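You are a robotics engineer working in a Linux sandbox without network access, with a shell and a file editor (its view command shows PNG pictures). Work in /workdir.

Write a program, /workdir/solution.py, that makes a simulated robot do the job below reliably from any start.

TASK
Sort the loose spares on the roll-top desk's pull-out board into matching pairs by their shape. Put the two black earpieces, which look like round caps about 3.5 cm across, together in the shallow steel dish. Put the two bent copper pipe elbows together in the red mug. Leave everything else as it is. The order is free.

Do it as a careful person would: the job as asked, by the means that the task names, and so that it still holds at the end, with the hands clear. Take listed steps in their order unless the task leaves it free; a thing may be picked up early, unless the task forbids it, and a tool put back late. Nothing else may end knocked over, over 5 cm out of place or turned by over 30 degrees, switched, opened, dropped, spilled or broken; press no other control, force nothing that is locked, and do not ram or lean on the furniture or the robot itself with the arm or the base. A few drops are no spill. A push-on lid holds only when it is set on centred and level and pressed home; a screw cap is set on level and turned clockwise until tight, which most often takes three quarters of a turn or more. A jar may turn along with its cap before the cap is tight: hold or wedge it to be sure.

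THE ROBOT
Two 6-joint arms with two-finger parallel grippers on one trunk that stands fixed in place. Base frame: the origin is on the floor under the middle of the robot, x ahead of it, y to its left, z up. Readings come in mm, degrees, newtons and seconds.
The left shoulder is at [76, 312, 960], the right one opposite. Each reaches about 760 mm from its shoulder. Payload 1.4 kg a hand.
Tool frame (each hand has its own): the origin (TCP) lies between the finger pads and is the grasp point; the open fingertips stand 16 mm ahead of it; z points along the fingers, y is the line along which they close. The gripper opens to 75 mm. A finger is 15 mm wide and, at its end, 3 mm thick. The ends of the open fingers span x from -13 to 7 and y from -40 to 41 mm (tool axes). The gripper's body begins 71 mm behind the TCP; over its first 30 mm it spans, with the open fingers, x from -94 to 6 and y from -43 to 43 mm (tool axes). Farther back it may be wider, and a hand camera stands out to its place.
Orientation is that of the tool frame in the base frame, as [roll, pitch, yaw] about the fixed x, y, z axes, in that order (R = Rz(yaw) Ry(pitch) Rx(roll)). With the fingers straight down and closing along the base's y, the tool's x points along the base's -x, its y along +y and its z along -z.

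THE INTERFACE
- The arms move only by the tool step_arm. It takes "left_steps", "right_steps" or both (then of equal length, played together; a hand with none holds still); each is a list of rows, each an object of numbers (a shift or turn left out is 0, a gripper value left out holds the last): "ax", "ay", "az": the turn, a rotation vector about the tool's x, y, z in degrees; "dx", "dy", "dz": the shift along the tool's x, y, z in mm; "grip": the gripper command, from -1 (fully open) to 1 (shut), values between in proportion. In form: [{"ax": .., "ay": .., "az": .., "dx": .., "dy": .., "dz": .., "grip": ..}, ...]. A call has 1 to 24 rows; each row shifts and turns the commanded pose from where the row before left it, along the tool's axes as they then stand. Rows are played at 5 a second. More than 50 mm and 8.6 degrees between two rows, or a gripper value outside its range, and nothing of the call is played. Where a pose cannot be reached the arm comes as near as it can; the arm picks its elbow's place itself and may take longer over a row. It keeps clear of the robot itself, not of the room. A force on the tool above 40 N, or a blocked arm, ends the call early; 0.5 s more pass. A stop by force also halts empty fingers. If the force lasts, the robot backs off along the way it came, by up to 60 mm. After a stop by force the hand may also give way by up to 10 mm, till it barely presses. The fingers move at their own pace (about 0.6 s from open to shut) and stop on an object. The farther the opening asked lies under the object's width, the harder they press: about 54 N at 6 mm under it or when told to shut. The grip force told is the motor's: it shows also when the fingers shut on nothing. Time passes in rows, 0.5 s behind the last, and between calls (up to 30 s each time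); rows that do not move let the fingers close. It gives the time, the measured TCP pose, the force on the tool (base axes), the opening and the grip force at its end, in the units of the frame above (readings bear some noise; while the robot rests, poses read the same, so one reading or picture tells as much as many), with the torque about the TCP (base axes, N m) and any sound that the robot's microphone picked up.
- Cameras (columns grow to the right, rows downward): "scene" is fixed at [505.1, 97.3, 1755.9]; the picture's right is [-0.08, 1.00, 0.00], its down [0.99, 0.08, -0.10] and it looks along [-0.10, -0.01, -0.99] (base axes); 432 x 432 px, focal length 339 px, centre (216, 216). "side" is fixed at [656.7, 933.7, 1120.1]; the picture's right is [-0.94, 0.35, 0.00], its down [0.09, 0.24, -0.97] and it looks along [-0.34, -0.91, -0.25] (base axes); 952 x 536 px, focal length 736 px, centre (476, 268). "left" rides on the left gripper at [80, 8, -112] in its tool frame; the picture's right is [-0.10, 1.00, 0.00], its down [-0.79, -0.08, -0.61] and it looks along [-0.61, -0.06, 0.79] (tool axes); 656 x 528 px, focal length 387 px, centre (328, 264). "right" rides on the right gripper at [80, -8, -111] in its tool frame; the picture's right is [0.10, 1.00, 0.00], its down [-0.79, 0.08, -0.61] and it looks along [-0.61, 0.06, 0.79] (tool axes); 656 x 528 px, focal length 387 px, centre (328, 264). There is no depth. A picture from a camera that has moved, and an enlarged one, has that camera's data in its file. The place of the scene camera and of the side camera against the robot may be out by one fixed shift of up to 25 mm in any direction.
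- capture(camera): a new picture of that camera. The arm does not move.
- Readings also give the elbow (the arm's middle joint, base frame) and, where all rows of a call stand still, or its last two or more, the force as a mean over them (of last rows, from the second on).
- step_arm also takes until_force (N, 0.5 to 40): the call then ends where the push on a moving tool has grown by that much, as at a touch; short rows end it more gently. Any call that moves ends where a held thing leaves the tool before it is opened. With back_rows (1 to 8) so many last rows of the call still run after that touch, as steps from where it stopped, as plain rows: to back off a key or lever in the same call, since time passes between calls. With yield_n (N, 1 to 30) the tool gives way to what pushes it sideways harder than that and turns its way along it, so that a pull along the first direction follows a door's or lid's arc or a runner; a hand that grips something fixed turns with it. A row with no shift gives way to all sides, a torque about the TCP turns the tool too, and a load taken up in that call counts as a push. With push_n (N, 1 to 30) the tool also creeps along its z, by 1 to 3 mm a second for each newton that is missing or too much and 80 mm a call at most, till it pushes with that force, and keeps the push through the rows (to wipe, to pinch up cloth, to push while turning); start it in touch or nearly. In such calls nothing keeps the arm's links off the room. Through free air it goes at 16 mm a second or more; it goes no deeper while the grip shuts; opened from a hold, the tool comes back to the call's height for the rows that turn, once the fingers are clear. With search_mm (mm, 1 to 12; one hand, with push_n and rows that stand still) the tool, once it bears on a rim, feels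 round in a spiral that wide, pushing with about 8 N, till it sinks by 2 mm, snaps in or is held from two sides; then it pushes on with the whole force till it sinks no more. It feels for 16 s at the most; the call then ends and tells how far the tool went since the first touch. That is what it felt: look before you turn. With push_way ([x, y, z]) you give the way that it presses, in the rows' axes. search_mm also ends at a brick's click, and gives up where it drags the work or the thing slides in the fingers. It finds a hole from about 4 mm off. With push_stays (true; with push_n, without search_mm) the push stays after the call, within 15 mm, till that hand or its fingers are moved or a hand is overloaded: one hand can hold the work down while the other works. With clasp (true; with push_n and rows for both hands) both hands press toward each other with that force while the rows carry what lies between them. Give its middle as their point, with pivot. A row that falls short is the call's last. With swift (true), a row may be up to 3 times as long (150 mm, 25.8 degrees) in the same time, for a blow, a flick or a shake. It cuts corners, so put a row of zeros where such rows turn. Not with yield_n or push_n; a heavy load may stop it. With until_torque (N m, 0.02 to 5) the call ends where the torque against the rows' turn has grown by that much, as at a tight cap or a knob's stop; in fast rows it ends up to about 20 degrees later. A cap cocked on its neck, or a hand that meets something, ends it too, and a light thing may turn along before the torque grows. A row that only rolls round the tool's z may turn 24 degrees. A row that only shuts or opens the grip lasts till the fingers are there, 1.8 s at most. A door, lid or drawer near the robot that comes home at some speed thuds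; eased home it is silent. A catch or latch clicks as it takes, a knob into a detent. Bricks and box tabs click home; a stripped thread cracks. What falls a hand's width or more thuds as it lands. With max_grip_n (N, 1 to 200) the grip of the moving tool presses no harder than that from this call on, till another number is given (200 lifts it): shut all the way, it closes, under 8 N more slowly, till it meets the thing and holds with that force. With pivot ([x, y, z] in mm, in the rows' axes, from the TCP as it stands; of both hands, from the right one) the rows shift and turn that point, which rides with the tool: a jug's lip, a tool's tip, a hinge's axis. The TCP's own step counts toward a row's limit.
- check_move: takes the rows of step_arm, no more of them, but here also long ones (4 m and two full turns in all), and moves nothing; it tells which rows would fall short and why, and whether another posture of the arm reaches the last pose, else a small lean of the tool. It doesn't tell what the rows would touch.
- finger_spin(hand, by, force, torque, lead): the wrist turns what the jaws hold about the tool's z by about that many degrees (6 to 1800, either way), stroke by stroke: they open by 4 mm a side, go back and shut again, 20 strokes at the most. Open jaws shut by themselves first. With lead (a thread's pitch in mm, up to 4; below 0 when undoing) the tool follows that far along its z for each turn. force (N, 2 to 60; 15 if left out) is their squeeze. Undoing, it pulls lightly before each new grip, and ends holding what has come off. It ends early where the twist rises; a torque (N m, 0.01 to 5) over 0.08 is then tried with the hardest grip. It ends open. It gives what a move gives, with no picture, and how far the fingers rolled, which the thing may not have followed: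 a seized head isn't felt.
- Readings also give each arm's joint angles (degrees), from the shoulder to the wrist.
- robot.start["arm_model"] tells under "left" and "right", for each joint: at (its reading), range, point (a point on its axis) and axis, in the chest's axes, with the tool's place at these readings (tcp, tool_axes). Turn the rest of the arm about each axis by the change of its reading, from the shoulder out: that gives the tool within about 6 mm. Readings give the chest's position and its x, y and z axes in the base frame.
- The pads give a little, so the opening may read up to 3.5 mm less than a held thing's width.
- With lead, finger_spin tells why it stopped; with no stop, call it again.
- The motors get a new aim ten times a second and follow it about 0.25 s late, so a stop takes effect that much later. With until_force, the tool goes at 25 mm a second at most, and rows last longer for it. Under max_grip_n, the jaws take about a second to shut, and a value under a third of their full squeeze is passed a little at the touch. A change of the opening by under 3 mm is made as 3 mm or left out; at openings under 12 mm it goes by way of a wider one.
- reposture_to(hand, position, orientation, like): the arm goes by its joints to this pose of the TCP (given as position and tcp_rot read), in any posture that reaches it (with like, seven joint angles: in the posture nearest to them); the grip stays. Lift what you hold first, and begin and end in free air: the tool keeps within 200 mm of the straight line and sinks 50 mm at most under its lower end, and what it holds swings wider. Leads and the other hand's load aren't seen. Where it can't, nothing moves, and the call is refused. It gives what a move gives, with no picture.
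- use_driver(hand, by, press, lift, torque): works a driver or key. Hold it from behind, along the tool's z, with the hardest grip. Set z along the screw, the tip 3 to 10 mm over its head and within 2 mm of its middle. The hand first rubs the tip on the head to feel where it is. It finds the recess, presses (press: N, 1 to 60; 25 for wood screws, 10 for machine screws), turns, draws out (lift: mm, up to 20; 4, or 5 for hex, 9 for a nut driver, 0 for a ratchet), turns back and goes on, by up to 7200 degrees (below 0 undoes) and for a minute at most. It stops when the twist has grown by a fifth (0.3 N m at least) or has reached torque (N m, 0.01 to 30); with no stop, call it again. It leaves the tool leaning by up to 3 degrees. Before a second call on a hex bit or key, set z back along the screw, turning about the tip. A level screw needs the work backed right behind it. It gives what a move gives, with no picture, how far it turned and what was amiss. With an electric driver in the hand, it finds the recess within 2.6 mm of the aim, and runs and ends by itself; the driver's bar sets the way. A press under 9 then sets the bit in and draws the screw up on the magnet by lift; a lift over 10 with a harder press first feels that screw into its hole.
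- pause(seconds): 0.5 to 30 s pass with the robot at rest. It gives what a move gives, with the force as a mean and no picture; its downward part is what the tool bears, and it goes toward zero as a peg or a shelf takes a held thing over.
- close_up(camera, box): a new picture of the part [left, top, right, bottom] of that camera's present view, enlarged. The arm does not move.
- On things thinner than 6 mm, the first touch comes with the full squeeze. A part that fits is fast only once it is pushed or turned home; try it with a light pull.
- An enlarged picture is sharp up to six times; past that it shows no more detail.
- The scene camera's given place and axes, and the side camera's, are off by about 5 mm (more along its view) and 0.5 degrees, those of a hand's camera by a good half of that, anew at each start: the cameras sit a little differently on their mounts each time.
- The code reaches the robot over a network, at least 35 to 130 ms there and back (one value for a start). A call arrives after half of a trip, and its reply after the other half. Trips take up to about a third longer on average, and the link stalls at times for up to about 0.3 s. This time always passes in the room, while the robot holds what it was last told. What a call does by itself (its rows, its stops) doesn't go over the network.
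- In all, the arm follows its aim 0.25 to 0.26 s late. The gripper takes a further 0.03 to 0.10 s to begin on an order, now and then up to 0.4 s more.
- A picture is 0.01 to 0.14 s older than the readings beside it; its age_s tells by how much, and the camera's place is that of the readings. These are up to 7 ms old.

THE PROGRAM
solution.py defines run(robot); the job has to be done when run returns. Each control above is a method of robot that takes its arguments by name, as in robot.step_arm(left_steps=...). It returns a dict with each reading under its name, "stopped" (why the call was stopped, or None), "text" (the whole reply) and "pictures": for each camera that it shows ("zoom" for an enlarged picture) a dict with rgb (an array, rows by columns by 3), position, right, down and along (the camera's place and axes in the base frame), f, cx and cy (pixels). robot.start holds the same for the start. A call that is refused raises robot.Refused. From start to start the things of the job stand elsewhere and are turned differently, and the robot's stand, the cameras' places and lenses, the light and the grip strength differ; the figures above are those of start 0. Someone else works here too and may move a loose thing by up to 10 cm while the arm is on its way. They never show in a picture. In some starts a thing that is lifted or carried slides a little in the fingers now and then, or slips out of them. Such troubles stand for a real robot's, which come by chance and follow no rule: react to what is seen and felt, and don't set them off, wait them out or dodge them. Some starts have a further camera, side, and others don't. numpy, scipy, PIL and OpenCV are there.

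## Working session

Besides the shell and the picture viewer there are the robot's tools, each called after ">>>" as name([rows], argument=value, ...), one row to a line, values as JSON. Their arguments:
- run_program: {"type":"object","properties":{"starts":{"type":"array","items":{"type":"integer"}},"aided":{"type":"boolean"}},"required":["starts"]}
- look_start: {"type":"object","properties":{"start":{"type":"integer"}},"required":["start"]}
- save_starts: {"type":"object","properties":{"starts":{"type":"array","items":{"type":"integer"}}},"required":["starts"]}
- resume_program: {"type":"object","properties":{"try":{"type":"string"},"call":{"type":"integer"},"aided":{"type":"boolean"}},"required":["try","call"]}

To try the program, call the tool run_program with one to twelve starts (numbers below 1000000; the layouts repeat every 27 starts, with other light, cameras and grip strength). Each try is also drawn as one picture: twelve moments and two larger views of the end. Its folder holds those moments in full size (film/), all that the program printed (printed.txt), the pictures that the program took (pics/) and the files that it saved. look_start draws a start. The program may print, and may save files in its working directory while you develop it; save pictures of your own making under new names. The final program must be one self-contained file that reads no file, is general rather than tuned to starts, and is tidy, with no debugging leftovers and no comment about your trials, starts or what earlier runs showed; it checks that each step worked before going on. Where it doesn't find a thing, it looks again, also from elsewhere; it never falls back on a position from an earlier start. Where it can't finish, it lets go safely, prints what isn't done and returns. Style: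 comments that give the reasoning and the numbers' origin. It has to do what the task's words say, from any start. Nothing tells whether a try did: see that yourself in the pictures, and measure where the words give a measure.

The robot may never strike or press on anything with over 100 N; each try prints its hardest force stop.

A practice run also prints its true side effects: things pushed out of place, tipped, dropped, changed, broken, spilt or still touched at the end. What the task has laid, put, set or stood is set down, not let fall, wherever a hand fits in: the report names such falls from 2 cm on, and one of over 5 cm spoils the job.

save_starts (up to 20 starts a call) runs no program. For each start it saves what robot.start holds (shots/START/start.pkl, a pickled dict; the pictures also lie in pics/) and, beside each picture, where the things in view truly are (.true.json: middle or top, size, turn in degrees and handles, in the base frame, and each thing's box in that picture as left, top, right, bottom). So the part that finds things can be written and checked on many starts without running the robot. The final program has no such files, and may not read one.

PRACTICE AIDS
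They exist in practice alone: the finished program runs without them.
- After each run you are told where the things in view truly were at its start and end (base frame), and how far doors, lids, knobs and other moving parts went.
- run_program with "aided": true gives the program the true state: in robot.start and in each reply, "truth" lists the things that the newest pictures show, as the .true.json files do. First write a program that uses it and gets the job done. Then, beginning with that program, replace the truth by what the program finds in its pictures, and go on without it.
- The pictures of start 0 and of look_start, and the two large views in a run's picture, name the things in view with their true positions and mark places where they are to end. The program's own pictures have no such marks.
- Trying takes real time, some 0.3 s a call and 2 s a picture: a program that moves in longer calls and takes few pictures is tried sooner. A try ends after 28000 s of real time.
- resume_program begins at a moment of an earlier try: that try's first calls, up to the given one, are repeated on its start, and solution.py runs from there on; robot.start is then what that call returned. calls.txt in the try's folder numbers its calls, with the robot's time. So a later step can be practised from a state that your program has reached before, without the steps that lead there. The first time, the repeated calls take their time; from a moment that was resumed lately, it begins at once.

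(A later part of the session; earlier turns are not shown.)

```bash
cd /workdir && cat src/g_chart.py src/h_plan.py
```

```text
# ---------------------------------------------------------------- where the hand really is

def textures(images, weight, sigma):
    """The images' detail of about sigma pixels, at even contrast, from the weighted pixels alone."""
    weight = weight[..., None]

    def smooth(values, width):
        return blur(values * weight, width) / (blur(weight, width)[..., None] + 1e-3)

    images = images - (images * weight).sum((0, 1)) / (weight.sum() + 1e-3)
    detail = smooth(images, sigma) - smooth(images, 3 * sigma)
    # Detail under about 1 % is the camera's grain and is not raised.
    return detail / np.sqrt(smooth(detail ** 2, 4 * sigma) + 0.012 ** 2)


class Chart:
    """The bare board as the scene camera shows it, to lay hand pictures over."""

    # From coarse to fine: the grid's step and the size of the detail, in mm.
    LEVELS = ((5.0, 5.0), (2.5, 2.6), (1.2, 1.2))

    def __init__(self, board, top, things):
        self.board, self.levels = board, []
        self.landmarks = [thing for thing in things if not isinstance(thing, Clutter)]
        self.bodies = [body for thing in things for body in thing.bodies()]
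        top = hiding(top, *self.bodies)
        for step, size in self.LEVELS:
            points = board.point(plane_grid(np.array([128, board.width / 2, 0]), 152, 252, step))
            red, = top.sample(points, top.red)
            points[..., 2] += MAT_THICKNESS * ramp(blur(red, 2 / step) - board.mat_red, 0.3, 0.15)
            colours, free = top.sample(points, blur(np.dstack([top.red, top.grey]), step / 1.5), top.free)
            # The floor beside the board counts only at the coarsest level, where the edges matter most.
            within = (board.inside(points) > (-20 if step > 3 else 3)) & (board.local(points)[..., 0] < DESK_EDGE - 6)
            self.levels.append((points, colours, shrunk(free > 0.99, 3 / step) & within))

    def finder(self, view):
        """A finder for a hand picture, with colour cast and brightness taken from the bare board.

        Its slanting view holds more chance likenesses than that from above.
        """
        points, colours, valid = self.levels[1]
        own, free = view.sample(points, np.dstack([view.red, view.grey]), hiding(view, *self.bodies).free)
        red, grey = np.median((own - colours)[valid & (free > 0.99)], 0)
        return Finder(self.board, view, self.board.mat_red + red, self.board.mat_grey + grey, caution=0.08)

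    def refine(self, view, pivot, level, x, information, rounds):
        """Gauss-Newton steps on the camera's shift and turn x. Returns the score, x and its weight."""
        step, size = self.LEVELS[level]
        points, colours, valid = self.levels[level]
        image = blur(np.dstack([view.red, view.grey]), 0.5 * step)
        change = np.zeros(6)
        for i in range(rounds):
            moved = view.moved(pivot, x)
            if i % 4 == 0:
                sight = points - moved.pos
                sharp = norm(sight) ** 2 / view.f / np.abs(sight[..., 2]) < 2 * size
                free, = moved.sample(points, hiding(moved, *self.bodies).free)
                used = shrunk(free > 0.99, 2) & sharp & valid
                if used.sum() * step ** 2 < 2000:
                    return -1.0, x, 0 * information
                rows, columns = (slice(k.min(), k.max() + 1) for k in np.nonzero(used))
                used, near = used[rows, columns], points[rows, columns]
            own, free = moved.sample(near, image, view.free)
            weight = (used * free).astype(np.float32)
            both = textures(np.dstack([own, colours[rows, columns]]), weight, size / step)
            own, charted = both[..., :2], both[..., 2:]
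            slope = np.stack(np.gradient(own + charted, 2 * step, axis=(0, 1)), -1)[used] @ self.board.R[:, :2].T
            # A move of the camera slides what a pixel shows along its line of sight back onto the board.
            sight = (near[used] - moved.pos)[:, None]
            slope[..., 2] = -(slope * sight).sum(-1) / sight[..., 2]
            J = np.concatenate([slope, np.radians(np.cross(near[used][:, None] - pivot - x[:3], slope))], -1).reshape(-1, 6)
            # Patches that don't match (glare, shadows, things that were moved) count less.
            unlike = blur((own - charted) ** 2 * weight[..., None], 4 * size / step) / (blur(weight, 4 * size / step)[..., None] + 1e-3)
            trust = (weight[..., None] / (0.3 + unlike) ** 2)[used].reshape(-1, 1) * (step / size) ** 2 / 100
            H = J.T @ (J * trust)
            # Grain makes the slopes seem steeper and the steps too short; momentum makes up for it.
            pull = np.linalg.solve(H + information, (J * trust).T @ (own - charted)[used].ravel() - information @ x)
            change = 1.3 * pull + 0.7 * change * (pull @ H @ change > 0)
            x = x + change
            if i > 2 and norm(change * (1, 1, 1, 4, 4, 4)) < 0.08 * step:
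                break
        score = ((own * charted).sum(-1) * weight).sum() / (weight.sum() + 3000 / step ** 2)
        return float(score), x, H

    def register(self, view, pivot, covariance):
        """The camera's shift and turn about the pivot that lay its picture best over the chart."""
        information = np.linalg.inv(covariance)

        def merit(fit):
            score, x, _ = fit
            moved = view.moved(pivot, x)
            outlines = [thing.match(moved, thing.p[None], thing.R[None], 2.5) for thing in self.landmarks]
            return score + 0.15 * sum(match[0] * seen[0] for match, seen in outlines) - 0.005 * x @ information @ x

        draws = np.random.default_rng(0).normal(size=(31 if np.trace(covariance[:3, :3]) > 7 ** 2 else 5, 6))
        guesses = [np.zeros(6), *draws @ np.linalg.cholesky(covariance).T]
        for level, rounds, kept in ((0, 16, 4), (1, 24, 2), (2, 24, 1)):
            fits = sorted((self.refine(view, pivot, level, x, information, rounds) for x in guesses), key=merit, reverse=True)
            guesses = []
            for _, x, _ in fits:
                if len(guesses) < kept and all(norm((x - other) * (1, 1, 1, 3, 3, 3)) > 3 for other in guesses):
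                    guesses.append(x)
        if fits[0][0] > 0:
            # The mat's grid fits nearly as well one line further on; the things' outlines tell which is right.
            hops = GRID_PITCH * combinations((0, -1, 1), (0, -1, 1))[1:] @ np.pad(self.board.R[:, :2].T, ((0, 0), (0, 3)))
            fits += [self.refine(view, pivot, 2, guesses[0] + hop, information, 12) for hop in hops]
        return max(fits, key=merit)


# ---------------------------------------------------------------- planning
# Every flaw of a pose has a cost, 1 being about "just noticeable". Costs add up.

TOO_COSTLY = 30.0
OUT_OF_QUESTION = 1e4
FLOOR_GAP = 1.5  # left under the fingertips: about the error of the corrected readings


class Scene:
    """The things on the board, and how much room they and the desk leave."""

    def __init__(self, board):
        self.board, self.dish, self.mug, self.spares, self.clutter = board, None, None, [], []

    def add(self, finder, in_mug=0):
        """Adds what the finder's picture shows and is not known yet; in_mug elbows are not sought."""
        self.dish, self.mug = self.dish or finder.dish(), self.mug or finder.mug()
        if not (self.dish and self.mug):
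            return  # their shadows and colours could pass for spares
        for spare in finder.elbows(self.dish, self.mug) + finder.earpieces(self.dish, self.mug):
            if self.missing(type(spare), in_mug) and not any(spare.overlaps(other) for other in self.spares):
                self.spares.append(spare)
                self.clutter = [thing for thing in self.clutter if norm(thing.p - spare.middle) > 15]

    def all_of(self, kind):
        return [spare for spare in self.spares if isinstance(spare, kind)]

    def missing(self, kind, in_mug):
        return 2 - len(self.all_of(kind)) - in_mug * (kind is Elbow)

    def loose(self):
        """The spares that are still to be sorted."""
        return self.all_of(Elbow) + [spare for spare in self.all_of(Earpiece)
                                     if self.dish.off_axis(spare.p) > self.dish.sighted_radius - 8]

    def things(self):
        return [thing for thing in (self.dish, self.mug, *self.spares, *self.clutter) if thing]

    def without(self, spare):
        scene = copy.copy(self)
        scene.spares = [other for other in self.spares if other is not spare]
        return scene

    def container_of(self, spare):
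        return self.mug if isinstance(spare, Elbow) else self.dish

    def desk_distance(self, points):
        """To the desk behind the board; its sizes were measured in pictures from above and the side."""
        x, y, z = np.moveaxis(self.board.local(points), -1, 0)
        top = box_distance(DESK_EDGE + 10 - x, z - 35) - 10       # 45 mm above the board, edge rounded
        side_wall = box_distance(DESK_EDGE + 19 - x, y - 22)       # of the roll top, on the right
        things_on_top = np.minimum(box_distance(DESK_EDGE + 34 - x, z - 65), box_distance(DESK_EDGE + 49 - x, z - 85))
        return np.minimum(np.minimum(top, side_wall), np.minimum(things_on_top, DESK_EDGE + 124 - x))

    def crowding(self, points, wanted, skip=None):
        """The cost of having less than wanted mm around each set of points."""
        cost = short_of(self.desk_distance(points).min(-1), wanted, 1.5)
        for thing in self.things():
            if thing is not skip:
                # Brushing a loose thing does less harm than leaning on a container or the desk.
                firm = isinstance(thing, Container)
                cost += short_of(room(thing, points, wanted), wanted - 2 * (not firm), 1.5 if firm else 2.5)
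        return cost


def room(thing, points, enough):
    """The least distance from each set of points to the thing, where it is less than enough."""
    top = thing.surface()[:, 2].max()
    near = (points[..., 2] < top + enough) & (norm(points[..., :2] - thing.p[:2]) < thing.span + enough)
    distance = np.full(near.shape, float(enough))
    distance[near] = thing.distance(points[near])
    return distance.min(-1)


def orientation(yaw, tilt, lean):
    """Fingers down, leant about the closing line, that line tilted, and all turned about the vertical."""
    return rot(2, yaw) @ rot(0, tilt) @ rot(1, lean) @ FINGERS_DOWN


def way_out(R, share, rise):
    """A straight way up by rise mm, between the vertical (share 0) and back along the fingers (1)."""
    way = UP * (1 - share[..., None]) - R[..., 2] * share[..., None]
    return way * (rise / np.maximum(way[..., 2], 0.5))[..., None]


def strain(arm, p, R):
    """The cost of a pose near the joints' limits, or with the arm so straight that it wavers in height."""
    q = arm.joints(p, R)
    margin = joint_margin(q)
    # The hand lies near its reading but is turned by degrees, which puts the wrist up to 25 mm
    # farther out: the arm can be at the end of its reach before the readings tell so.
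    *_, out, up = wrist_at(arm.hand, forward(arm.hand, q)[0], R)
    slack = UPPER_ARM + norm(FOREARM) - np.hypot(out, up)
    cost = short_of(margin, 8, 4) + short_of(q[..., 2], 42, 14) + short_of(slack, 4, 5)
    return np.where(margin > 2, cost, OUT_OF_QUESTION)


def best_of(candidates, crowding, low, high):
    """Searches candidates(x), which have a first cost; only the promising ones get their crowding added."""
    def cost(x):
        first = candidates(x).cost
        # The noise lets some dearer poses through, in case the cheap ones are all blocked.
        promising = np.argsort(first * np.random.default_rng(1).uniform(0.2, 1, len(x)))[:1000 if len(x) > 1000 else 300]
        promising = promising[first[promising] < 10 * TOO_COSTLY]
        total = first + OUT_OF_QUESTION
        if len(promising):
            total[promising] = first[promising] + crowding(candidates(x[promising]))
        return total

    x, total = search(cost, low, high)
    best = SimpleNamespace(**{name: value[0] for name, value in vars(candidates(x[None])).items()})
    best.cost = total
    return best


def plan_grasp(scene, arm, thing, failed):
    """The pose p, R to take the thing at, the opening before, and the way from there to the hover pose.

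    Poses like those of the failed grasps cost more, so that a new try is another try.
    """
    shape, heights = arm.shape, thing.surface()[:, 2]
    tips = copy.copy(shape)
    tips.finger = shape.finger[shape.finger[:, 2] > 0]

    def candidates(x):
        which, flip, askew, tilt, lean, slide, depth, share, spare = x.T
        hold = thing.holds[which.astype(int)]
        R = orientation(thing.yaw + hold[:, 3] - 90 + 180 * (flip > 0) + askew, tilt, lean)
        point, width = thing.p + hold[:, :3] @ thing.R.T, hold[:, 4]
        opening = np.minimum(width + spare, FULL_OPENING)
        # The pads go as deep as the floor lets them. The soft arm allows the open fingers to brush it.
        p = point - apply(R, np.column_stack([slide, 0 * slide, depth]))
        lowest = np.einsum("npi,ni->np", tips.fingers(width + spare / 3), R[:, 2]).min(1) + p[:, 2]
        p += UP * np.maximum(heights.min() + FLOOR_GAP - lowest, 0)[:, None] / np.cos(np.radians(tilt))[:, None] ** 2
        p += R[..., 1] * ((point - p) * R[..., 1]).sum(1, keepdims=True)
        margin = pad_margin(apply(np.swapaxes(R, 1, 2), point - p))
        away = way_out(R, share, np.ptp(heights) + 22)
        cost = (hold[:, 5] + (askew / 14) ** 2 + (tilt / thing.tolerated_tilt) ** 2 + (lean / 45) ** 2
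                + short_of(margin, 7.5, 2) + short_of(spare, 22, 8) + strain(arm, p, R) + strain(arm, p + away, R) / 2)
        for other in failed:
            cost += 5 * np.exp(-(norm(p - other.p) / 25) ** 2 - 3 * ((R - other.R) ** 2).sum((1, 2)))
        return SimpleNamespace(p=p, R=R, away=away, opening=opening, width=width, point=point, askew=askew, cost=cost, margin=margin, x=x)

    def crowding(c):
        fingers, body = placed(shape.fingers(c.opening), c.p, c.R), placed(shape.body, c.p, c.R)
        way = c.away[:, None]
        both = np.concatenate([fingers, body], 1)
        return (scene.crowding(np.concatenate([both, both + way / 2, both + way], 1), 6, skip=thing)
                + short_of(room(thing, np.concatenate([fingers + way * t for t in (0, 0.12, 0.25, 0.4)], 1), 5), 5, 2)
                + short_of(body[..., 2].min(1) - scene.board.mat_z, 8, 2))

    return best_of(candidates, crowding, (0, -1, -35, -35, -65, -8, 0, 0, 8),
                   (len(thing.holds) - 0.01, 1, 35, 35, 65, 2, 11, 1, 24))


def carried(thing, grasp, pose=None):
    """A copy of the thing with its pose in the tool frame, after the pads have turned and centred it."""
    p, R = pose or (grasp.p, grasp.R)
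    load, swing = copy.copy(thing), rot(2, grasp.askew)
    load.p = (grasp.point - p) @ R * (1, 0, 1) + swing @ (thing.p - grasp.point) @ R
    load.R = R.T @ swing @ thing.R
    return load


def plan_drop(scene, arm, load, opening):
    """The pose in which an elbow is let go: as deep in the mug as the wedge-shaped fingers go."""
    shape, mug = arm.shape, scene.mug

    def candidates(x):
        yaw, tilt, lean, dx, dy, depth, share = x.T
        R = orientation(yaw, tilt, lean)
        p = mug.p + np.column_stack([dx, dy, -depth]) - R @ load.middle
        away = way_out(R, share, np.maximum(depth, 0) + 56)
        # With the closing line tilted, the elbow would stay lying on the lower finger.
        cost = ((tilt / 18) ** 2 + (lean / 60) ** 2 + (dx ** 2 + dy ** 2) / 12 ** 2 + short_of(depth, 40, 20)
                + short_of(depth, 0, 8) + strain(arm, p, R) + strain(arm, p + away, R) / 2)
        return SimpleNamespace(p=p, R=R, away=away, opening=opening + 0 * yaw, cost=cost, x=x)

    def crowding(c):
        own = placed(np.concatenate([shape.fingers(opening), shape.body]), c.p, c.R)
        held, way = placed(load.surface(), c.p, c.R), c.away[:, None]
        points = [own + way * t for t in (0, 0.3, 1)] + [held + way * t for t in (0, 0.2, 0.4, 0.6)]
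        return scene.crowding(np.concatenate(points, 1), 6) + short_of(own[..., 2].min(1) - scene.board.mat_z, 8, 2)

    return best_of(candidates, crowding, (-180, -35, -70, -14, -14, -20, 0), (180, 35, 70, 14, 14, 45, 1))


def plan_set_down(scene, arm, load, opening, centre, reach, spot_cost):
    """The pose in which the load rests on the floor much as it did, within reach mm of the centre."""
    shape = arm.shape
    skin = np.concatenate([load.surface(), shape.fingers(opening)])

    def candidates(x):
        yaw, tip_x, tip_y, dx, dy, share = x.T
        R = rot(2, yaw) @ rot(1, tip_y) @ rot(0, load.roll + tip_x) @ load.R.T
        spot = centre + np.column_stack([dx, dy, 0 * dx])
        p = spot - R @ load.middle
        p[:, 2] = centre[2] - (R[:, 2] @ skin.T).min(1)
        fall = p[:, 2] + (R[:, 2] @ load.surface().T).min(1) - centre[2]
        away = way_out(R, share, scene.dish.p[2] + 25 - centre[2])
        cost = ((tip_x ** 2 + tip_y ** 2) / 16 ** 2 + (fall / 7) ** 2 + spot_cost(spot)
                + strain(arm, p, R) + strain(arm, p + away, R) / 2)
        return SimpleNamespace(p=p, R=R, away=away, opening=opening + 0 * yaw, cost=cost, x=x)

    def crowding(c):
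        body, way = placed(shape.body, c.p, c.R), c.away[:, None]
        points = np.concatenate([placed(skin, c.p, c.R), body], 1)
        return (scene.crowding(np.concatenate([points + way * t for t in (0, 0.35, 0.7, 1)], 1), 8)
                + short_of(body[..., 2].min(1) - scene.board.mat_z, 8, 2))

    return best_of(candidates, crowding, (-180, -40, -40, -reach[0], -reach[1], 0), (180, 40, 40, *reach, 1))


def plan_release(scene, arm, load, opening):
    if isinstance(load, Elbow):
        return plan_drop(scene, arm, load, opening)
    dish = scene.dish
    # A ring 28 mm from the middle leaves room for the second earpiece and keeps both off the wall.
    return plan_set_down(scene, arm, load, opening, np.array([*dish.p[:2], dish.floor]), (36, 36),
                         lambda spot: ((dish.off_axis(spot) - 28) / 8) ** 2)


def plan_put_back(scene, arm, load, opening, near):
    """A pose to set the load down on a free part of the board, near the given point."""
    board = scene.board

    def spot_cost(spot):
        return ((norm((spot - near)[:, :2]) / 120) ** 2 + short_of(board.inside(spot), 45, 8)
                + short_of(scene.dish.off_axis(spot), 115, 12) + short_of(scene.mug.off_axis(spot), 90, 12))

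    return plan_set_down(scene, arm, load, opening, board.point((DESK_EDGE / 2, board.width / 2, MAT_THICKNESS)),
                         (100, board.width / 2 - 40), spot_cost)


def plan_lookout(scene, arm, target):
    """A pose well above all things that has the target in the clear upper half of the hand picture."""
    sight = arm.camera_R @ unit(np.array([0, -0.2, 1]))
    points = np.concatenate([arm.shape.fingers(FULL_OPENING), arm.shape.body])

    def candidates(x):
        R, distance = orientation(*x.T[:3]), x[:, 3]
        p = target - apply(R, arm.camera_p + sight * distance[:, None])
        # 60 mm over the mug covers the errors of an arm whose readings are not yet corrected.
        cost = (4 * (1 + (R @ sight)[:, 2]) + ((distance - 260) / 100) ** 2 + strain(arm, p, R)
                + short_of(p[:, 2] - scene.board.z, Mug.height + FINGER_TIP + 45, 5))
        if arm.load:
            cost += short_of(scene.board.inside(p), 50, 20)
        return SimpleNamespace(p=p, R=R, cost=cost)

    return best_of(candidates, lambda c: scene.crowding(placed(points, c.p, c.R), 45),
                   (-180, -25, -50, 200), (180, 25, 50, 450))


def plan_way(scene, arm, goal):
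    """Joint angles that lead to the goal: up, across and down.

    A load is carried over the board and no higher than need be, in case it slips.
    """
    start, end = arm.pose()[0], arm.pose(goal)[0]
    if scene is None:
        choices = np.array([(end[2], 0.0)])
    else:
        choices = combinations(scene.board.z + np.array([55, 70, 85, 100, 120, 140, 160, 180, 210, 260]),
                               (0, -30, 30, -60, 60, -100, 100))
    height, bow = choices[:, :1], choices[:, 1:]
    t = np.linspace(0, 1, 31)
    across = ramp(t, 0.1, 0.9)
    level = start + (end - start) * across[:, None]
    wanted = level + (bow * np.sin(np.pi * across))[..., None] * unit(np.cross(end - start, UP))
    wanted[..., 2] += np.maximum(height - level[:, 2], 0) * np.minimum(ramp(t, 0, 0.2), ramp(t, 1, 0.8))

    # The joints turn evenly, and are then drawn onto the wanted line, the wrist as little as may be.
    q = np.tile(arm.q + (goal - arm.q) * across[:, None], (len(choices), 1, 1))
    ease = np.array([1, 1, 1, 0.7, 0.3, 0])
    low, high = np.minimum(JOINT_LOW + 3, q), np.maximum(JOINT_HIGH - 3, q)
    for _ in range(6):
        J = arm.jacobian(q)[..., :3, :] * ease
        pull = np.linalg.solve(J @ np.swapaxes(J, -1, -2) + 0.3 * np.eye(3), (wanted - arm.pose(q)[0])[..., None])
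        q = np.clip(q + ease * (np.swapaxes(J, -1, -2) @ pull)[..., 0], low, high)
    if scene is None:
        return q[0]

    p, R = arm.pose(q)
    own = [arm.shape.fingers(arm.opening), arm.shape.body] + ([arm.load.surface()] if arm.load else [])
    points = placed(np.concatenate(own), p, R)
    # On its way the arm sags by up to 15 mm, and its errors change by up to 8 mm.
    room_wanted = 32 if arm.load else 40 if arm.located else 55
    cost = scene.crowding(points, room_wanted) + short_of(points[..., 2].min(-1) - scene.board.mat_z, 20, 2)
    cost = cost.mean(1) + (bow[:, 0] / 150) ** 2 + (p[..., 2].mean(1) - scene.board.z) / 40
    if arm.load:
        cost += short_of(scene.board.inside(p), 35, 15).mean(1)
    return q[np.argmin(cost)]
```

```bash
cd /workdir && cat src/i_control.py
```

```text
# ---------------------------------------------------------------- moving an arm

EMPTY = 10.0  # fingers that shut further hold nothing: the thinnest thing reads 17 mm


class Fingers(Thing):
    """The outline of the fingers' ends as the hand camera sees it; p and R are the tool's."""

    # For the finger on the +y side with its pad at y = 0: a point, and the way out of the finger.
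    EDGE = np.array([(6.9, y, z, 0.3, 0.9, 0.3) for y, z in ((11.1, -23.2), (8.8, -17.3), (6.6, -11.4), (5.5, -5.4),
                                                             (4.5, 0.5), (3.5, 6.5), (2.6, 11.5))]
                    + [(5.7, 1.2, 15.3, 0.75, 0, 0.65)]
                    + [(*point, 0, -1, 0) for point in ((1.8, 0.3, 16.6), (-4.2, 0.1, 15.6), (-9.2, 0.1, 11.6),
                                                        (-15.2, 0.4, 6.6), (-23.2, 0.8, -1.4), (-33.2, 1.6, -11.4))])

    def __init__(self, p, R, opening):
        self.p, self.R, self.opening = p, R, opening

    def outline(self, eye, p, R):
        one = self.EDGE + (0, self.opening / 2, 0, 0, 0, 0)
        both = np.concatenate([one, one * (1, -1, 1, 1, -1, 1)])
        return placed(both[:, :3], p, R), placed(both[:, 3:], 0 * p, R)

    @staticmethod
    def contrast(red, grey, on_glaze):
        return np.abs(red) / 0.2 + np.abs(grey) / 0.5

    def shift_in(self, view):
        """How far the picture shows the fingers from where they should be, in the tool frame."""
        def score(x, gap):
            return self.match(view, self.p + x @ self.R.T, self.R[None], gap)[0] - 0.001 * norm(x) ** 2

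        coarse = combinations(*[np.arange(-8, 8.1, 1.6)] * 3)
        return climb(lambda x: score(x, 0.7), coarse[np.argmax(score(coarse, 1.5))], (0.8, 0.8, 0.8), 3)


class Arm:
    """One arm, moved in true poses: those that the hand has in the scene camera's frame.

    The true pose is that of the readings with an offset on each joint, shifted as a whole.
    A Kalman filter learns these errors from the hand pictures. Its state, with the spread
    at the start: shift, joint offsets, play of the base joint, turn of the hand camera.
    """

    SPREAD = np.array([14, 14, 14, 0.6, 0.8, 0.8, 2.5, 2, 2.5, 0.06, 0.4, 0.4, 0.4])
    DRIFT = np.array([0.8, 0.8, 0.8, 0.04, 0.05, 0.05, 0.1, 0.1, 0.1, 0, 0, 0, 0])  # from one picture to the next
    PLAY = 0.15
    # Degrees by which each joint stops short of its command, and how much that varies, as measured.
    FRICTION = np.array([0.2, 0.65, 0.35, 0.3, 0.3, 0.3])
    SCATTER = np.array([0.06, 0.15, 0.25, 0.25, 0.12, 0.15])
    WEIGHTS = np.array([1, 1, 1, 0.6, 0.6, 0.6])  # a degree moves the far end of a held thing by 0.6 mm

    def __init__(self, robot, hand):
        self.robot, self.hand, self.shape = robot, hand, HandShape(hand, 5.0)
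        self.errors, self.covariance = self.PLAY * np.eye(13)[9], np.diag(self.SPREAD ** 2)
        self.q, self.play, self.travelled = None, 0.0, 0.0
        self.read(robot.start)
        self.command, self.command_known = self.q, True
        p, R = forward(hand, self.q)
        camera = View(robot.start["pictures"][hand])
        self.camera_p, self.camera_R = (camera.pos - p) @ R, R.T @ camera.R
        self.finger_shifts = []
        self.located = self.registered = False  # any picture, and the last one, fitted the chart
        self.load = None                        # what it holds, with the pose in the tool frame

    def read(self, reply):
        R = Rotation.from_euler("xyz", reply[self.hand + "_tcp_rot"], degrees=True).as_matrix()
        q = inverse(self.hand, np.array(reply[self.hand + "_position"]), R)
        if np.isnan(q).any():
            q = np.delete(reply[self.hand + "_joint angles"], 2)
        if self.q is not None:
            self.play = np.clip(self.play + (q[0] - self.q[0]) / self.PLAY, -1, 1)
            self.travelled += norm(self.pose(q)[0] - self.pose()[0])
        self.q, self.opening = q, reply[self.hand + "_width"]

    def offsets(self):
        return self.errors[3:9] - self.errors[9] * self.play * np.eye(6)[0]

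    def pose(self, q=None):
        p, R = forward(self.hand, (self.q if q is None else q) + self.offsets())
        return p + self.errors[:3], R

    def joints(self, p, R):
        return inverse(self.hand, p - self.errors[:3], R) - self.offsets()

    def jacobian(self, q):
        """The tool's shift and turn for a degree of each joint."""
        p, R = forward(self.hand, q[..., None, :] + 0.01 * np.eye(7, 6, -1))
        change = R[..., 1:, :, :] @ np.swapaxes(R[..., :1, :, :], -1, -2)
        spin = np.degrees(change[..., (2, 0, 1), (1, 2, 0)])
        return np.swapaxes(np.concatenate([p[..., 1:, :] - p[..., :1, :], spin], -1), -1, -2) / 0.01

    # -------- looking

    def look(self, chart):
        """Takes a hand picture, corrects the errors by it, and returns it with its true pose."""
        view = View(self.robot.capture(camera=self.hand)["pictures"][self.hand])
        p, R = self.pose()
        view.pos, view.R = p + R @ self.camera_p, R @ self.camera_R
        if not self.load and len(self.finger_shifts) < 4:
            # The camera sits some millimetres off its given place; the fingers in its picture tell by how much.
            shift, score = Fingers(p, R, self.opening).shift_in(view)
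            if score > 0.7:
                self.finger_shifts.append(shift)
        self.place_camera(view)
        view = hiding(view, *[placed(hull, p, R) for hull in hand_hulls(self.opening)])
        if self.load:
            self.follow_load(view)
            view = hiding(view, placed(self.load.surface(), p, R))
        room_only = copy.copy(view)
        room_only.free = shrunk(view.free > 0.5, 20 if self.load else 8).astype(np.float32)

        J = self.jacobian(self.q + self.offsets())
        A = np.column_stack([np.eye(6, 3), J, -self.play * J[:, 0], np.vstack([0 * R, R])])
        # Over a long move the errors change by about 3 mm, and now and then by 10.
        self.covariance += np.diag(self.DRIFT ** 2 + min(self.travelled / 40, 3) ** 2 * (np.arange(13) < 3))
        self.travelled = 0.0
        expected = A @ self.covariance @ A.T + np.diag([0.4, 0.4, 0.4, 0.15, 0.15, 0.15]) ** 2
        score, x, weight = chart.register(room_only, p, expected)
        self.registered = score > (0.28 if self.located else 0.45)
        if self.registered:
            gain = self.covariance @ A.T
            self.errors += gain @ np.linalg.solve(expected, x)
            self.covariance -= gain @ weight @ np.linalg.solve(expected @ weight + np.eye(6), gain.T)
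            self.covariance = (self.covariance + self.covariance.T) / 2  # against rounding errors
            self.located = True
            self.place_camera(view)
        return view

    def place_camera(self, view):
        p, R = self.pose()
        R = R @ turn(self.errors[10:])
        shift = np.median(self.finger_shifts, 0) if self.finger_shifts else 0
        view.pos, view.R = p + R @ (self.camera_p - shift), R @ self.camera_R

    def follow_load(self, view):
        """Between the pads a thing can slide along them and turn about the closing line."""
        own, (p, R) = copy.copy(view), self.pose()
        own.pos, own.R = (view.pos - p) @ R, R.T @ view.R
        found = self.load.settled(own, np.array([(4, 0, 0), (0, 0, 4.0)]), np.array([0, 15, 0]), np.array([0, 0, 8]))
        unmoved = self.load.match(own, self.load.p[None], self.load.R[None], 1.5)[0][0]
        note("load", self.opening, unmoved, found.score, found.middle - self.load.middle, turn_of(found.R @ self.load.R.T)[1])
        if found.score > max(found.sure_score, unmoved + 0.15):  # a reddish room behind it gives chance fits
            self.load = found

    # -------- moving

    def call(self, control, **arguments):
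        try:
            reply = getattr(self.robot, control)(**arguments)
            self.read(reply)
            trouble = reply["stopped"]
        except self.robot.Refused as refusal:
            trouble = f"the robot refused: {refusal}"
        if trouble:
            self.command, self.command_known = self.q, False
        if self.load and self.opening < EMPTY:
            trouble, self.load = f"the {self.load.name} slipped out", None
        if trouble:
            raise Interrupted(trouble)

    def step(self, rows, **options):
        for first in range(0, len(rows), 24):
            self.call("step_arm", **{self.hand + "_steps": rows[first:first + 24]}, **options)

    def send(self, commands, pace):
        """Commands these joint angles in turn, easing in and out, by pace mm and 7 degrees a row at most."""
        commands = np.vstack([self.command, np.clip(commands, JOINT_LOW - (0, 0, 3, 0, 0, 0), JOINT_HIGH)])
        p, R = forward(self.hand, commands)
        spin = norm(turn_of(R[1:] @ np.swapaxes(R[:-1], 1, 2)))
        progress = np.cumsum([0, *np.maximum(norm(np.diff(p, axis=0)) / pace, spin / 7) + 1e-6])
        count = int(progress[-1] + min(progress[-1], 2)) + 1
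        speed = np.minimum(np.minimum(np.arange(count) + 1, count - np.arange(count)), 3)
        marks = np.cumsum([0, *speed]) / speed.sum() * progress[-1]
        p, R = forward(self.hand, np.column_stack([np.interp(marks, progress, angles) for angles in commands.T]))
        back = np.swapaxes(R[:-1], 1, 2)
        steps = np.column_stack([apply(back, np.diff(p, axis=0)), turn_of(back @ R[1:])])
        self.command = commands[-1]
        self.step([dict(zip(("dx", "dy", "dz", "ax", "ay", "az"), step)) for step in steps.tolist()])

    def slack(self):
        """How far each joint's command leads it.

        The arm comes to rest about a millimetre from where friction alone would leave it. When
        it is stretched that makes degrees in the joints, so this part is filtered out.
        """
        J = self.jacobian(self.q)
        spread = J * self.FRICTION ** 2
        noise = np.diag([0.8, 0.8, 0.8, 0.08, 0.08, 0.08]) ** 2
        return spread.T @ np.linalg.solve(spread @ J.T + noise, J @ (self.command - self.q))

    def follow(self, path, pace):
        """Moves through the joint angles of the path, each joint led by as much as its friction."""
        lead, leads = self.slack(), []
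        for step in np.diff(np.vstack([self.q, path]), axis=0):
            lead = np.clip(lead + 6 * step, -self.FRICTION, self.FRICTION)
            leads.append(lead)
        self.send(path + leads, pace)

    def error(self, p, R):
        """The shift and turn that would bring the hand to the pose."""
        own_p, own_R = self.pose()
        return np.concatenate([p - own_p, turn_of(R @ own_R.T)])

    def nudge(self, p, R, weights):
        """A small correction, by those joints that do more good than their stick and slip does harm."""
        J, error, slack = weights @ self.jacobian(self.q), weights @ self.error(p, R), self.slack()
        used = combinations(*[(0, 1)] * 6)
        columns = J.T * used[..., None]
        steps = np.linalg.solve(columns @ np.swapaxes(columns, 1, 2) + 0.3 * np.eye(6), columns @ error[:, None])[..., 0]
        scatter = used * self.SCATTER * norm(J.T) * np.where(steps * slack < 0, 1.5, 1)
        step = steps[np.argmin(norm(steps @ J.T - error) ** 2 + norm(scatter) ** 2)]
        # The upper bound keeps the hand from leaning on what blocks it by more than a few newtons.
        lead = np.sign(step) * np.clip(np.sign(step) * slack, 0.8 * self.FRICTION, self.FRICTION + 0.6)
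        self.send(self.command + np.where(step != 0, step + lead - slack, 0), 20)

    def straight(self, p, R, pace=10):
        """Goes to the pose in a straight line, as far as it is in reach."""
        own_p, own_R = self.pose()
        t = np.linspace(0, 1, 7)[1:, None]
        path = self.joints(own_p + (p - own_p) * t, turn(turn_of(R @ own_R.T) * t) @ own_R)
        path = path[joint_margin(path) > -5]
        if len(path) and norm(p - own_p) > 8:
            self.follow(path, pace)

    def settle(self, p, R, on_the_way=False):
        """Goes to the pose, nudges until it is within 2.5 mm, and tells how much is left."""
        self.straight(p, R, pace=7)
        weights = np.diag(self.WEIGHTS)
        if on_the_way:
            # The shoulder's friction leaves up to 12 mm in height, which the way down makes good.
            sagging = unit(weights @ self.jacobian(self.q)[:, 1])
            weights = (np.eye(6) - 0.75 * np.outer(sagging, sagging)) @ weights
        for _ in range(5):
            if norm(weights @ self.error(p, R)) > 2.5:
                self.nudge(p, R, weights)
        return float(norm(weights @ self.error(p, R)))

    def rise(self, by):
        """Up, and a little toward the shoulder so that it stays within reach."""
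        p, R = self.pose()
        self.straight(p + by * (UP + 0.25 * unit(arm_base(self.hand) - p)), R)

    def travel(self, scene, p, R):
        self.follow(plan_way(scene, self, self.joints(p, R)), 16 if self.load else 30)

    def park(self, scene):
        """Beside the trunk, where the hand is clear of the desk and out of the scene camera's way."""
        position = np.array([230, 330 * SIDE[self.hand], 1020.0])
        q = inverse(self.hand, position, FINGERS_DOWN)
        if np.abs(q - self.q).max() > 4:
            self.travel(scene, *self.pose(q))
        if not self.command_known:
            # Rows are steps from the commanded pose, which a stop has moved; this sets it anew.
            self.command, self.command_known = q, True
            self.call("reposture_to", hand=self.hand, position=position.tolist(), orientation=[180, 0, 180],
                      like=np.insert(q, 2, 0).tolist())

    def open_to(self, opening):
        self.step([{"grip": float(1 - 2 * min(opening, FULL_OPENING) / FULL_OPENING)}])

    def shut(self, force):
        self.step([{"grip": 1.0}] * 2, max_grip_n=force)
```

```bash
cd /workdir && cat src/j_job.py; cat dev.py slip.py mk.sh build.py
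```

```text
# ---------------------------------------------------------------- the job

ROUNDS = 24  # four are needed; the others are for slips, misses and things that were moved


class Job:
    def __init__(self, robot):
        self.robot = robot
        self.arms = [Arm(robot, hand) for hand in SIDE]
        self.board = self.mat = self.scene = self.chart = None
        self.in_mug = 0      # elbows in the mug
        self.copper = None   # where the last survey showed copper in it
        self.handled = None  # what was lifted since the last survey, and where it lay
        self.deliveries = 0  # tries to deliver it
        self.failed = []     # grasps that failed
        self.doubted = []    # places where a hand picture missed a thing

    # -------- looking

    def survey(self):
        """With both arms out of the way, finds everything anew in the scene camera's pictures."""
        for arm in self.arms:
            arm.park(self.scene)
        if self.board is None:
            self.mat = find_mat(self.robot)
        top = look_from_above(self.robot, self.mat)
        board = self.board = self.board or Board(top, self.mat)
        finder = Finder(board, top, board.mat_red, board.mat_grey)
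        scene = self.scene = Scene(board)
        scene.add(finder)
        scene.clutter = finder.clutter(scene.things())
        self.chart = Chart(board, top, scene.things())

        # Elbows in the mug hide each other, so they are counted as they go in: the one that
        # was lifted is there if it is gone from the board and the mug shows new copper.
        self.in_mug = min(self.in_mug, 2 - len(scene.all_of(Elbow)))
        if scene.mug:
            before, self.copper = self.copper, finder.copper_in(scene.mug)
            if before is not None and isinstance(self.handled, Elbow) and self.missing(Elbow):
                note("new copper", (self.copper & ~grown(before, 1)).sum())
                if (self.copper & ~grown(before, 1)).sum() > 40:
                    self.in_mug += 1
                else:
                    self.look_into_mug()
            self.handled = None
        note("survey", *[f"{t.name[:7]} {t.p.round()} {t.score:.2f}" for t in scene.things() if t not in scene.clutter], len(scene.clutter), "copper", self.copper.sum(), self.in_mug)

    def missing(self, kind):
        return self.scene.missing(kind, self.in_mug)

    def all_found(self):
        return self.scene.dish and self.scene.mug and not self.missing(Elbow) and not self.missing(Earpiece)

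    def lookouts(self, arm, targets=None):
        """Hand pictures from well above the targets, or the arm's side of the board, that fit the chart."""
        board = self.board
        spots = ((110, 130), (150, 30), (60, 60), (200, 150), (130, -60))  # from the front edge and the middle
        for target in targets or [board.point((x, board.width / 2 + y * SIDE[arm.hand], 0)) for x, y in spots]:
            lookout = plan_lookout(self.scene, arm, target)
            if lookout.cost < TOO_COSTLY:
                arm.travel(self.scene, lookout.p, lookout.R)
                view = arm.look(self.chart)
                if arm.registered:
                    yield view

    def look_into_mug(self):
        """Looks for one more elbow from straight above: the mug's wall can hide it from the scene camera."""
        mug = self.scene.mug
        arm = min(self.arms, key=lambda arm: norm(arm_base(arm.hand) - mug.p))
        for view in self.lookouts(arm, [np.append(mug.p[:2], mug.floor)]):
            # They lie 70 mm under the rim. There one covers 600 to 1000 square mm, and two 1300 or more.
            area = self.chart.finder(view).copper_in(mug).sum() * (1 + 70 / (view.pos[2] - mug.p[2])) ** 2
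            note("in mug", area)
            self.in_mug += int(area > (200, 1150)[self.in_mug])
        arm.park(self.scene)

    def look_around(self):
        """Seeks with the hand cameras what the scene camera does not show."""
        for arm in self.arms:
            if not self.all_found():
                for view in self.lookouts(arm):
                    self.scene.add(self.chart.finder(view), self.in_mug)
                    note('around', [(t.name, t.p.round(), t.score) for t in self.scene.spares])
                    if self.all_found():
                        break
                arm.park(self.scene)

    def seen_again(self, view, thing):
        """The thing as the hand picture has it, or None if it is no longer where it was."""
        nearer = [other for other in (self.scene.dish, self.scene.mug)
                  if other.name != thing.name and norm(other.p - view.pos) < norm(thing.p - view.pos)]
        view = hiding(view, *[body for other in nearer for body in other.bodies()])
        if thing.match(view, thing.p[None], thing.R[None], 2.5)[1][0] < 0.35:
            return thing  # too little of it is in sight to tell
        found = thing.settled(view, np.diag(thing.leeway), 4 * UP, thing.middle)
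        note("check", thing.name, found.score, found.p - thing.p, found.yaw - thing.yaw)
        if found.score > thing.least_score:
            return found
        # If it was found in the same place again after a doubt, the hand picture is to blame.
        if any(norm(thing.p - place) < 6 for place in self.doubted):
            return thing
        self.doubted.append(thing.p)
        return None

    def find_again(self, arm, container):
        """Seeks a container that was moved while the hand is full."""
        arm.rise(40)
        spot = container.p - container.height * UP
        for view in self.lookouts(arm, [spot, spot + (70, 70, 0), spot + (70, -70, 0), spot + (-70, 0, 0)]):
            finder = self.chart.finder(view)
            dish, mug = finder.dish(), finder.mug()
            self.scene.dish, self.scene.mug = dish or self.scene.dish, mug or self.scene.mug
            if self.scene.container_of(arm.load) is not container:
                return
        self.put_back(arm, near=self.handled.middle)

    # -------- taking

    def choose(self):
        """The grasp, spare and arm that cost least, with the release that follows counted in."""
        # Elbows go first: one that slips into the dish is easier to fetch from an empty one.
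        options = [(plan_grasp(self.scene, arm, spare, self.failed), spare, arm)
                   for spare in self.scene.loose() for arm in self.arms]
        costs = [grasp.cost + 12 * isinstance(spare, Earpiece) for grasp, spare, _ in options]
        best, least = None, 3 * TOO_COSTLY
        for i in np.argsort(costs):
            grasp, spare, arm = options[i]
            if costs[i] < least - 1:
                release = plan_release(self.scene.without(spare), arm, carried(spare, grasp), grasp.width + 12)
                # If this arm cannot deliver it, it can still hand it on by way of the board.
                cost = costs[i] + min(release.cost, 2 * TOO_COSTLY) / 2
                if cost < least:
                    best, least = options[i], cost
        return best

    def take(self, arm, spare, grasp):
        arm.open_to(grasp.opening)
        arm.travel(self.scene, grasp.p + grasp.away, grasp.R)
        view = arm.look(self.chart)
        for container in (self.scene.dish, self.scene.mug):
            if container.off_axis(grasp.p) < container.span + 90 and not self.seen_again(view, container):
                raise Interrupted(f"the {container.name} is not where it was")
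        now = self.seen_again(view, spare)
        if now:
            shift = (now.middle - spare.middle) * (1, 1, 0)
            note("mid", arm.settle(grasp.p + shift + grasp.away / 2, grasp.R, on_the_way=True))
            now = self.seen_again(arm.look(self.chart), now)
        if not now:
            raise Interrupted(f"the {spare.name} is not where it was")

        self.failed.append(grasp)  # until it has held
        shift = (now.middle - spare.middle) * (1, 1, 0)
        try:
            # Aimed to just touch the floor, which stops the soft arm more exactly than its joints do.
            miss = arm.settle(grasp.p + shift - FLOOR_GAP * UP, grasp.R)
            note("miss", miss, arm.pose()[0] - grasp.p - shift)
            if miss > 8:
                raise Interrupted(f"the fingers did not get down to the {spare.name}")
            arm.shut(spare.grip_force)
            note("width", arm.opening, grasp.width)
            # The pads give by up to 3.5 mm, and an oval that lies askew is some 5 mm wider.
            if not grasp.width - 7 < arm.opening < grasp.width + 8:
                raise Interrupted(f"the fingers did not close on the {spare.name} as planned")
            p, R = arm.pose()
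            arm.load = carried(spare, grasp, (p - shift, R))
            self.scene, self.handled, self.deliveries = self.scene.without(spare), spare, 0
        finally:
            if not arm.load:
                arm.open_to(grasp.opening)
            arm.straight(grasp.p + shift + grasp.away, grasp.R)
        self.failed.pop()

    # -------- letting go

    def deliver(self, arm):
        """Brings the load to its container, or else back onto the board."""
        self.deliveries += 1
        arm.shut(arm.load.grip_force)  # shows whether it is still there
        arm.look(self.chart)
        load, container = arm.load, self.scene.container_of(arm.load)
        # The fingers open wider with each try, in case the load has clung to them.
        release = plan_release(self.scene, arm, load, arm.opening + 8 + 4 * self.deliveries)
        note("release", release.cost, release.x)
        if release.cost > TOO_COSTLY or self.deliveries > 4:
            return self.put_back(arm, near=container.p)

        arm.travel(self.scene, release.p + release.away, release.R)
        for share in (0.7, None):
            now = self.seen_again(arm.look(self.chart), container)
            if not now:
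                print(f"The {container.name} is not where it was.")
                return self.find_again(arm, container)
            if norm(arm.load.middle - load.middle) > 6:
                raise Interrupted(f"the {load.name} has slid in the fingers")
            # Little of the board shows from here, so the container itself is the better guide.
            p = release.p + now.p - container.p
            if share:
                note("mid", arm.settle(p + share * release.away, release.R, on_the_way=True))
        self.let_go(arm, p, release, slack=10)

    def put_back(self, arm, near):
        release = plan_put_back(self.scene, arm, arm.load, arm.opening + 12, near)
        note("put back", release.cost, release.x)
        if release.cost > OUT_OF_QUESTION:
            raise Interrupted(f"there is no room to put the {arm.load.name} down")
        arm.travel(self.scene, release.p + release.away, release.R)
        arm.look(self.chart)
        self.let_go(arm, release.p, release, slack=18)

    def let_go(self, arm, p, release, slack):
        """Lowers the load, opens if it got to within slack mm, and makes sure that the hand is empty."""
        load = arm.load
        try:
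            miss = arm.settle(p, release.R)
            note("miss", miss, arm.pose()[0] - p)
            if miss < slack:
                arm.load = None
                arm.open_to(release.opening)
        finally:
            arm.straight(p + release.away, release.R)
        arm.shut(load.grip_force)
        if arm.opening > EMPTY:
            arm.load = load
            raise Interrupted(f"the {load.name} is still in the hand")

    # -------- the whole

    def next_step(self):
        """Does one step of the job, and tells whether there was one to do."""
        for arm in self.arms:
            if arm.load:
                self.deliver(arm)
                return True
        self.survey()
        scene = self.scene
        if not self.all_found() and not scene.loose():
            self.look_around()
        choice = self.choose()
        if not choice:
            return False
        grasp, spare, arm = choice
        if not arm.located:
            # Two pictures of the board pin down the arm's errors, and with them its true reach.
            if not list(islice(self.lookouts(arm), 2)):
                raise Interrupted(f"the {arm.hand} hand's camera did not recognise the board")
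            grasp = plan_grasp(scene, arm, spare, self.failed)
        note("grasp", spare.name, arm.hand, grasp.cost, grasp.margin, grasp.x)
        if grasp.cost < 3 * TOO_COSTLY:
            self.take(arm, spare, grasp)
            self.deliver(arm)
        return True

    def clear_hands(self):
        for arm in self.arms:
            if arm.load:
                self.put_back(arm, near=self.handled.middle)
            arm.park(self.scene)

    def attempt(self, step):
        try:
            return step()
        except Interrupted as reason:
            print(f"Trying again: {reason}.")
            note("OVER", reason)
            return True

    def report(self):
        scene = self.scene
        if scene is None:
            return print("Not done: the board was not found.")
        left = [f"the {kind.name} was not found" for kind, found in ((Dish, scene.dish), (Mug, scene.mug)) if not found]
        left += [f"one {spare.name} is still on the board" for spare in scene.loose()]
        for kind, container in ((Elbow, Mug), (Earpiece, Dish)):
            left += [f"one {kind.name} is seen neither in the {container.name} nor on the board"] * self.missing(kind)
        note("REPORT", left)
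        print("Not done: " + "; ".join(left) + "." if left else "Done: earpieces in the dish, elbows in the mug.")


def run(robot):
    job = Job(robot)
    for _ in range(ROUNDS):
        if not job.attempt(job.next_step):
            break
    for _ in range(3):
        if not job.attempt(job.clear_hands):
            break
    job.report()


# ---- development wrapper
import pickle,time,traceback
np.set_printoptions(precision=1,suppress=True,linewidth=200)
_LOG=[];_N=[0];_T0=time.time();_F=[None]
def note(*a):
    if _F[0] is None: _F[0]=open('notes.txt','w')
    print('[%d]'%_N[0],*[('%.2f'%x if isinstance(x,float) else x) for x in a],file=_F[0],flush=True)
class _Robot:
    def __init__(s,r): s.r=r; s.start=r.start; s.Refused=r.Refused
    def __getattr__(s,n):
        def f(**kw):
            _N[0]+=1
            r=getattr(s.r,n)(**kw)
            keep={k:v for k,v in r.items() if k!='pictures'}
            keep['pictures']={k:{**v,'rgb':cv2.imencode('.png',v['rgb'])[1]} for k,v in r.get('pictures',{}).items()}
            _LOG.append((n,kw,keep))
            if r.get('stopped'): note('STOPPED',r['stopped'],'|',r['text'][:300])
            return r
        return f
_reg=Chart.register
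def _register(s,view,pivot,cov):
    r=_reg(s,view,pivot,cov); note('  reg',r[0],r[1],'sd',np.sqrt(np.diag(cov))); return r
Chart.register=_register
_look=Arm.look
def _look2(s,chart):
    v=_look(s,chart); _LOG.append(('look',dict(n=_N[0],hand=s.hand,pos=v.pos,R=v.R,pose=s.pose(),opening=s.opening,load=s.load and (s.load.name,s.load.p,s.load.R)),None)); return v
Arm.look=_look2
_nud=Arm.nudge
def _nud2(s,p,R,w):
    a=s.error(p,R);c=s.command;q=s.q;_nud(s,p,R,w); _LOG.append(('nudge',dict(n=_N[0],hand=s.hand,before=a,after=s.error(p,R),dc=s.command-c,dq=s.q-q,slack=s.slack(),q=s.q),None))
Arm.nudge=_nud2
_fol=Arm.follow
def _fol2(s,path,pace):
    try: _fol(s,path,pace)
    finally: _LOG.append(('follow',dict(n=_N[0],hand=s.hand,goal=path[-1],q=s.q,command=s.command,err=s.pose()[0]-s.pose(path[-1])[0]),None))
Arm.follow=_fol2
_run=run
def run(robot):
    try: _run(_Robot(robot))
    except Exception: note('CRASH',traceback.format_exc()[-900:])
    finally:
        note('END wall %.0f cpu %.0f'%(time.time()-_T0,time.process_time()))
        pickle.dump((robot.start,_LOG),open('log.pkl','wb'))
_sur=Job.survey
def _sur2(s,*a,**k):
    r=_sur(s,*a,**k); _LOG.append(('scene',dict(n=_N[0],things=[(type(t).__name__,dict(vars(t))) for t in s.scene.things()],board=dict(vars(s.board))),None)); return r
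Job.survey=_sur2

# ---- development only: lets the load go in the middle of a carry, to practise the recovery
_rng=[None];_left={'copper elbow':2,'earpiece':2}
_step=Arm.step
def _step2(s,rows,**o):
    if _rng[0] is None: _rng[0]=np.random.default_rng(int(abs(s.robot.start['pictures']['scene']['position'][0])*1000)+SEED)
    import sys
    carrying=s.load and sys._getframe(3).f_code.co_name=='_fol2' and sys._getframe(4).f_code.co_name=='travel'
    if carrying and len(rows)>7 and _left[s.load.name] and _rng[0].random()<0.8:
        _left[s.load.name]-=1;k=int(_rng[0].integers(2,min(len(rows),24)-3))
        rows=[dict(r) for r in rows[:k+3]];rows[k]['grip']=-1.0;rows[-1]['grip']=1.0;note('INJECT',k)
        r=s.robot.step_arm(**{s.hand+'_steps':rows});s.read(r);s.command,s.command_known=s.q,False
        return s.shut(20)
    _step(s,rows,**o)
Arm.step=_step2
cd /workdir && python3 build.py && cat sol.py dev.py > solution.py && python3 -c "import solution"
import glob,sys
src=''.join(open(f).read() for f in sorted(glob.glob('/workdir/src/*.py')))
open('/workdir/sol.py','w').write(src.rstrip()+'\n')
```

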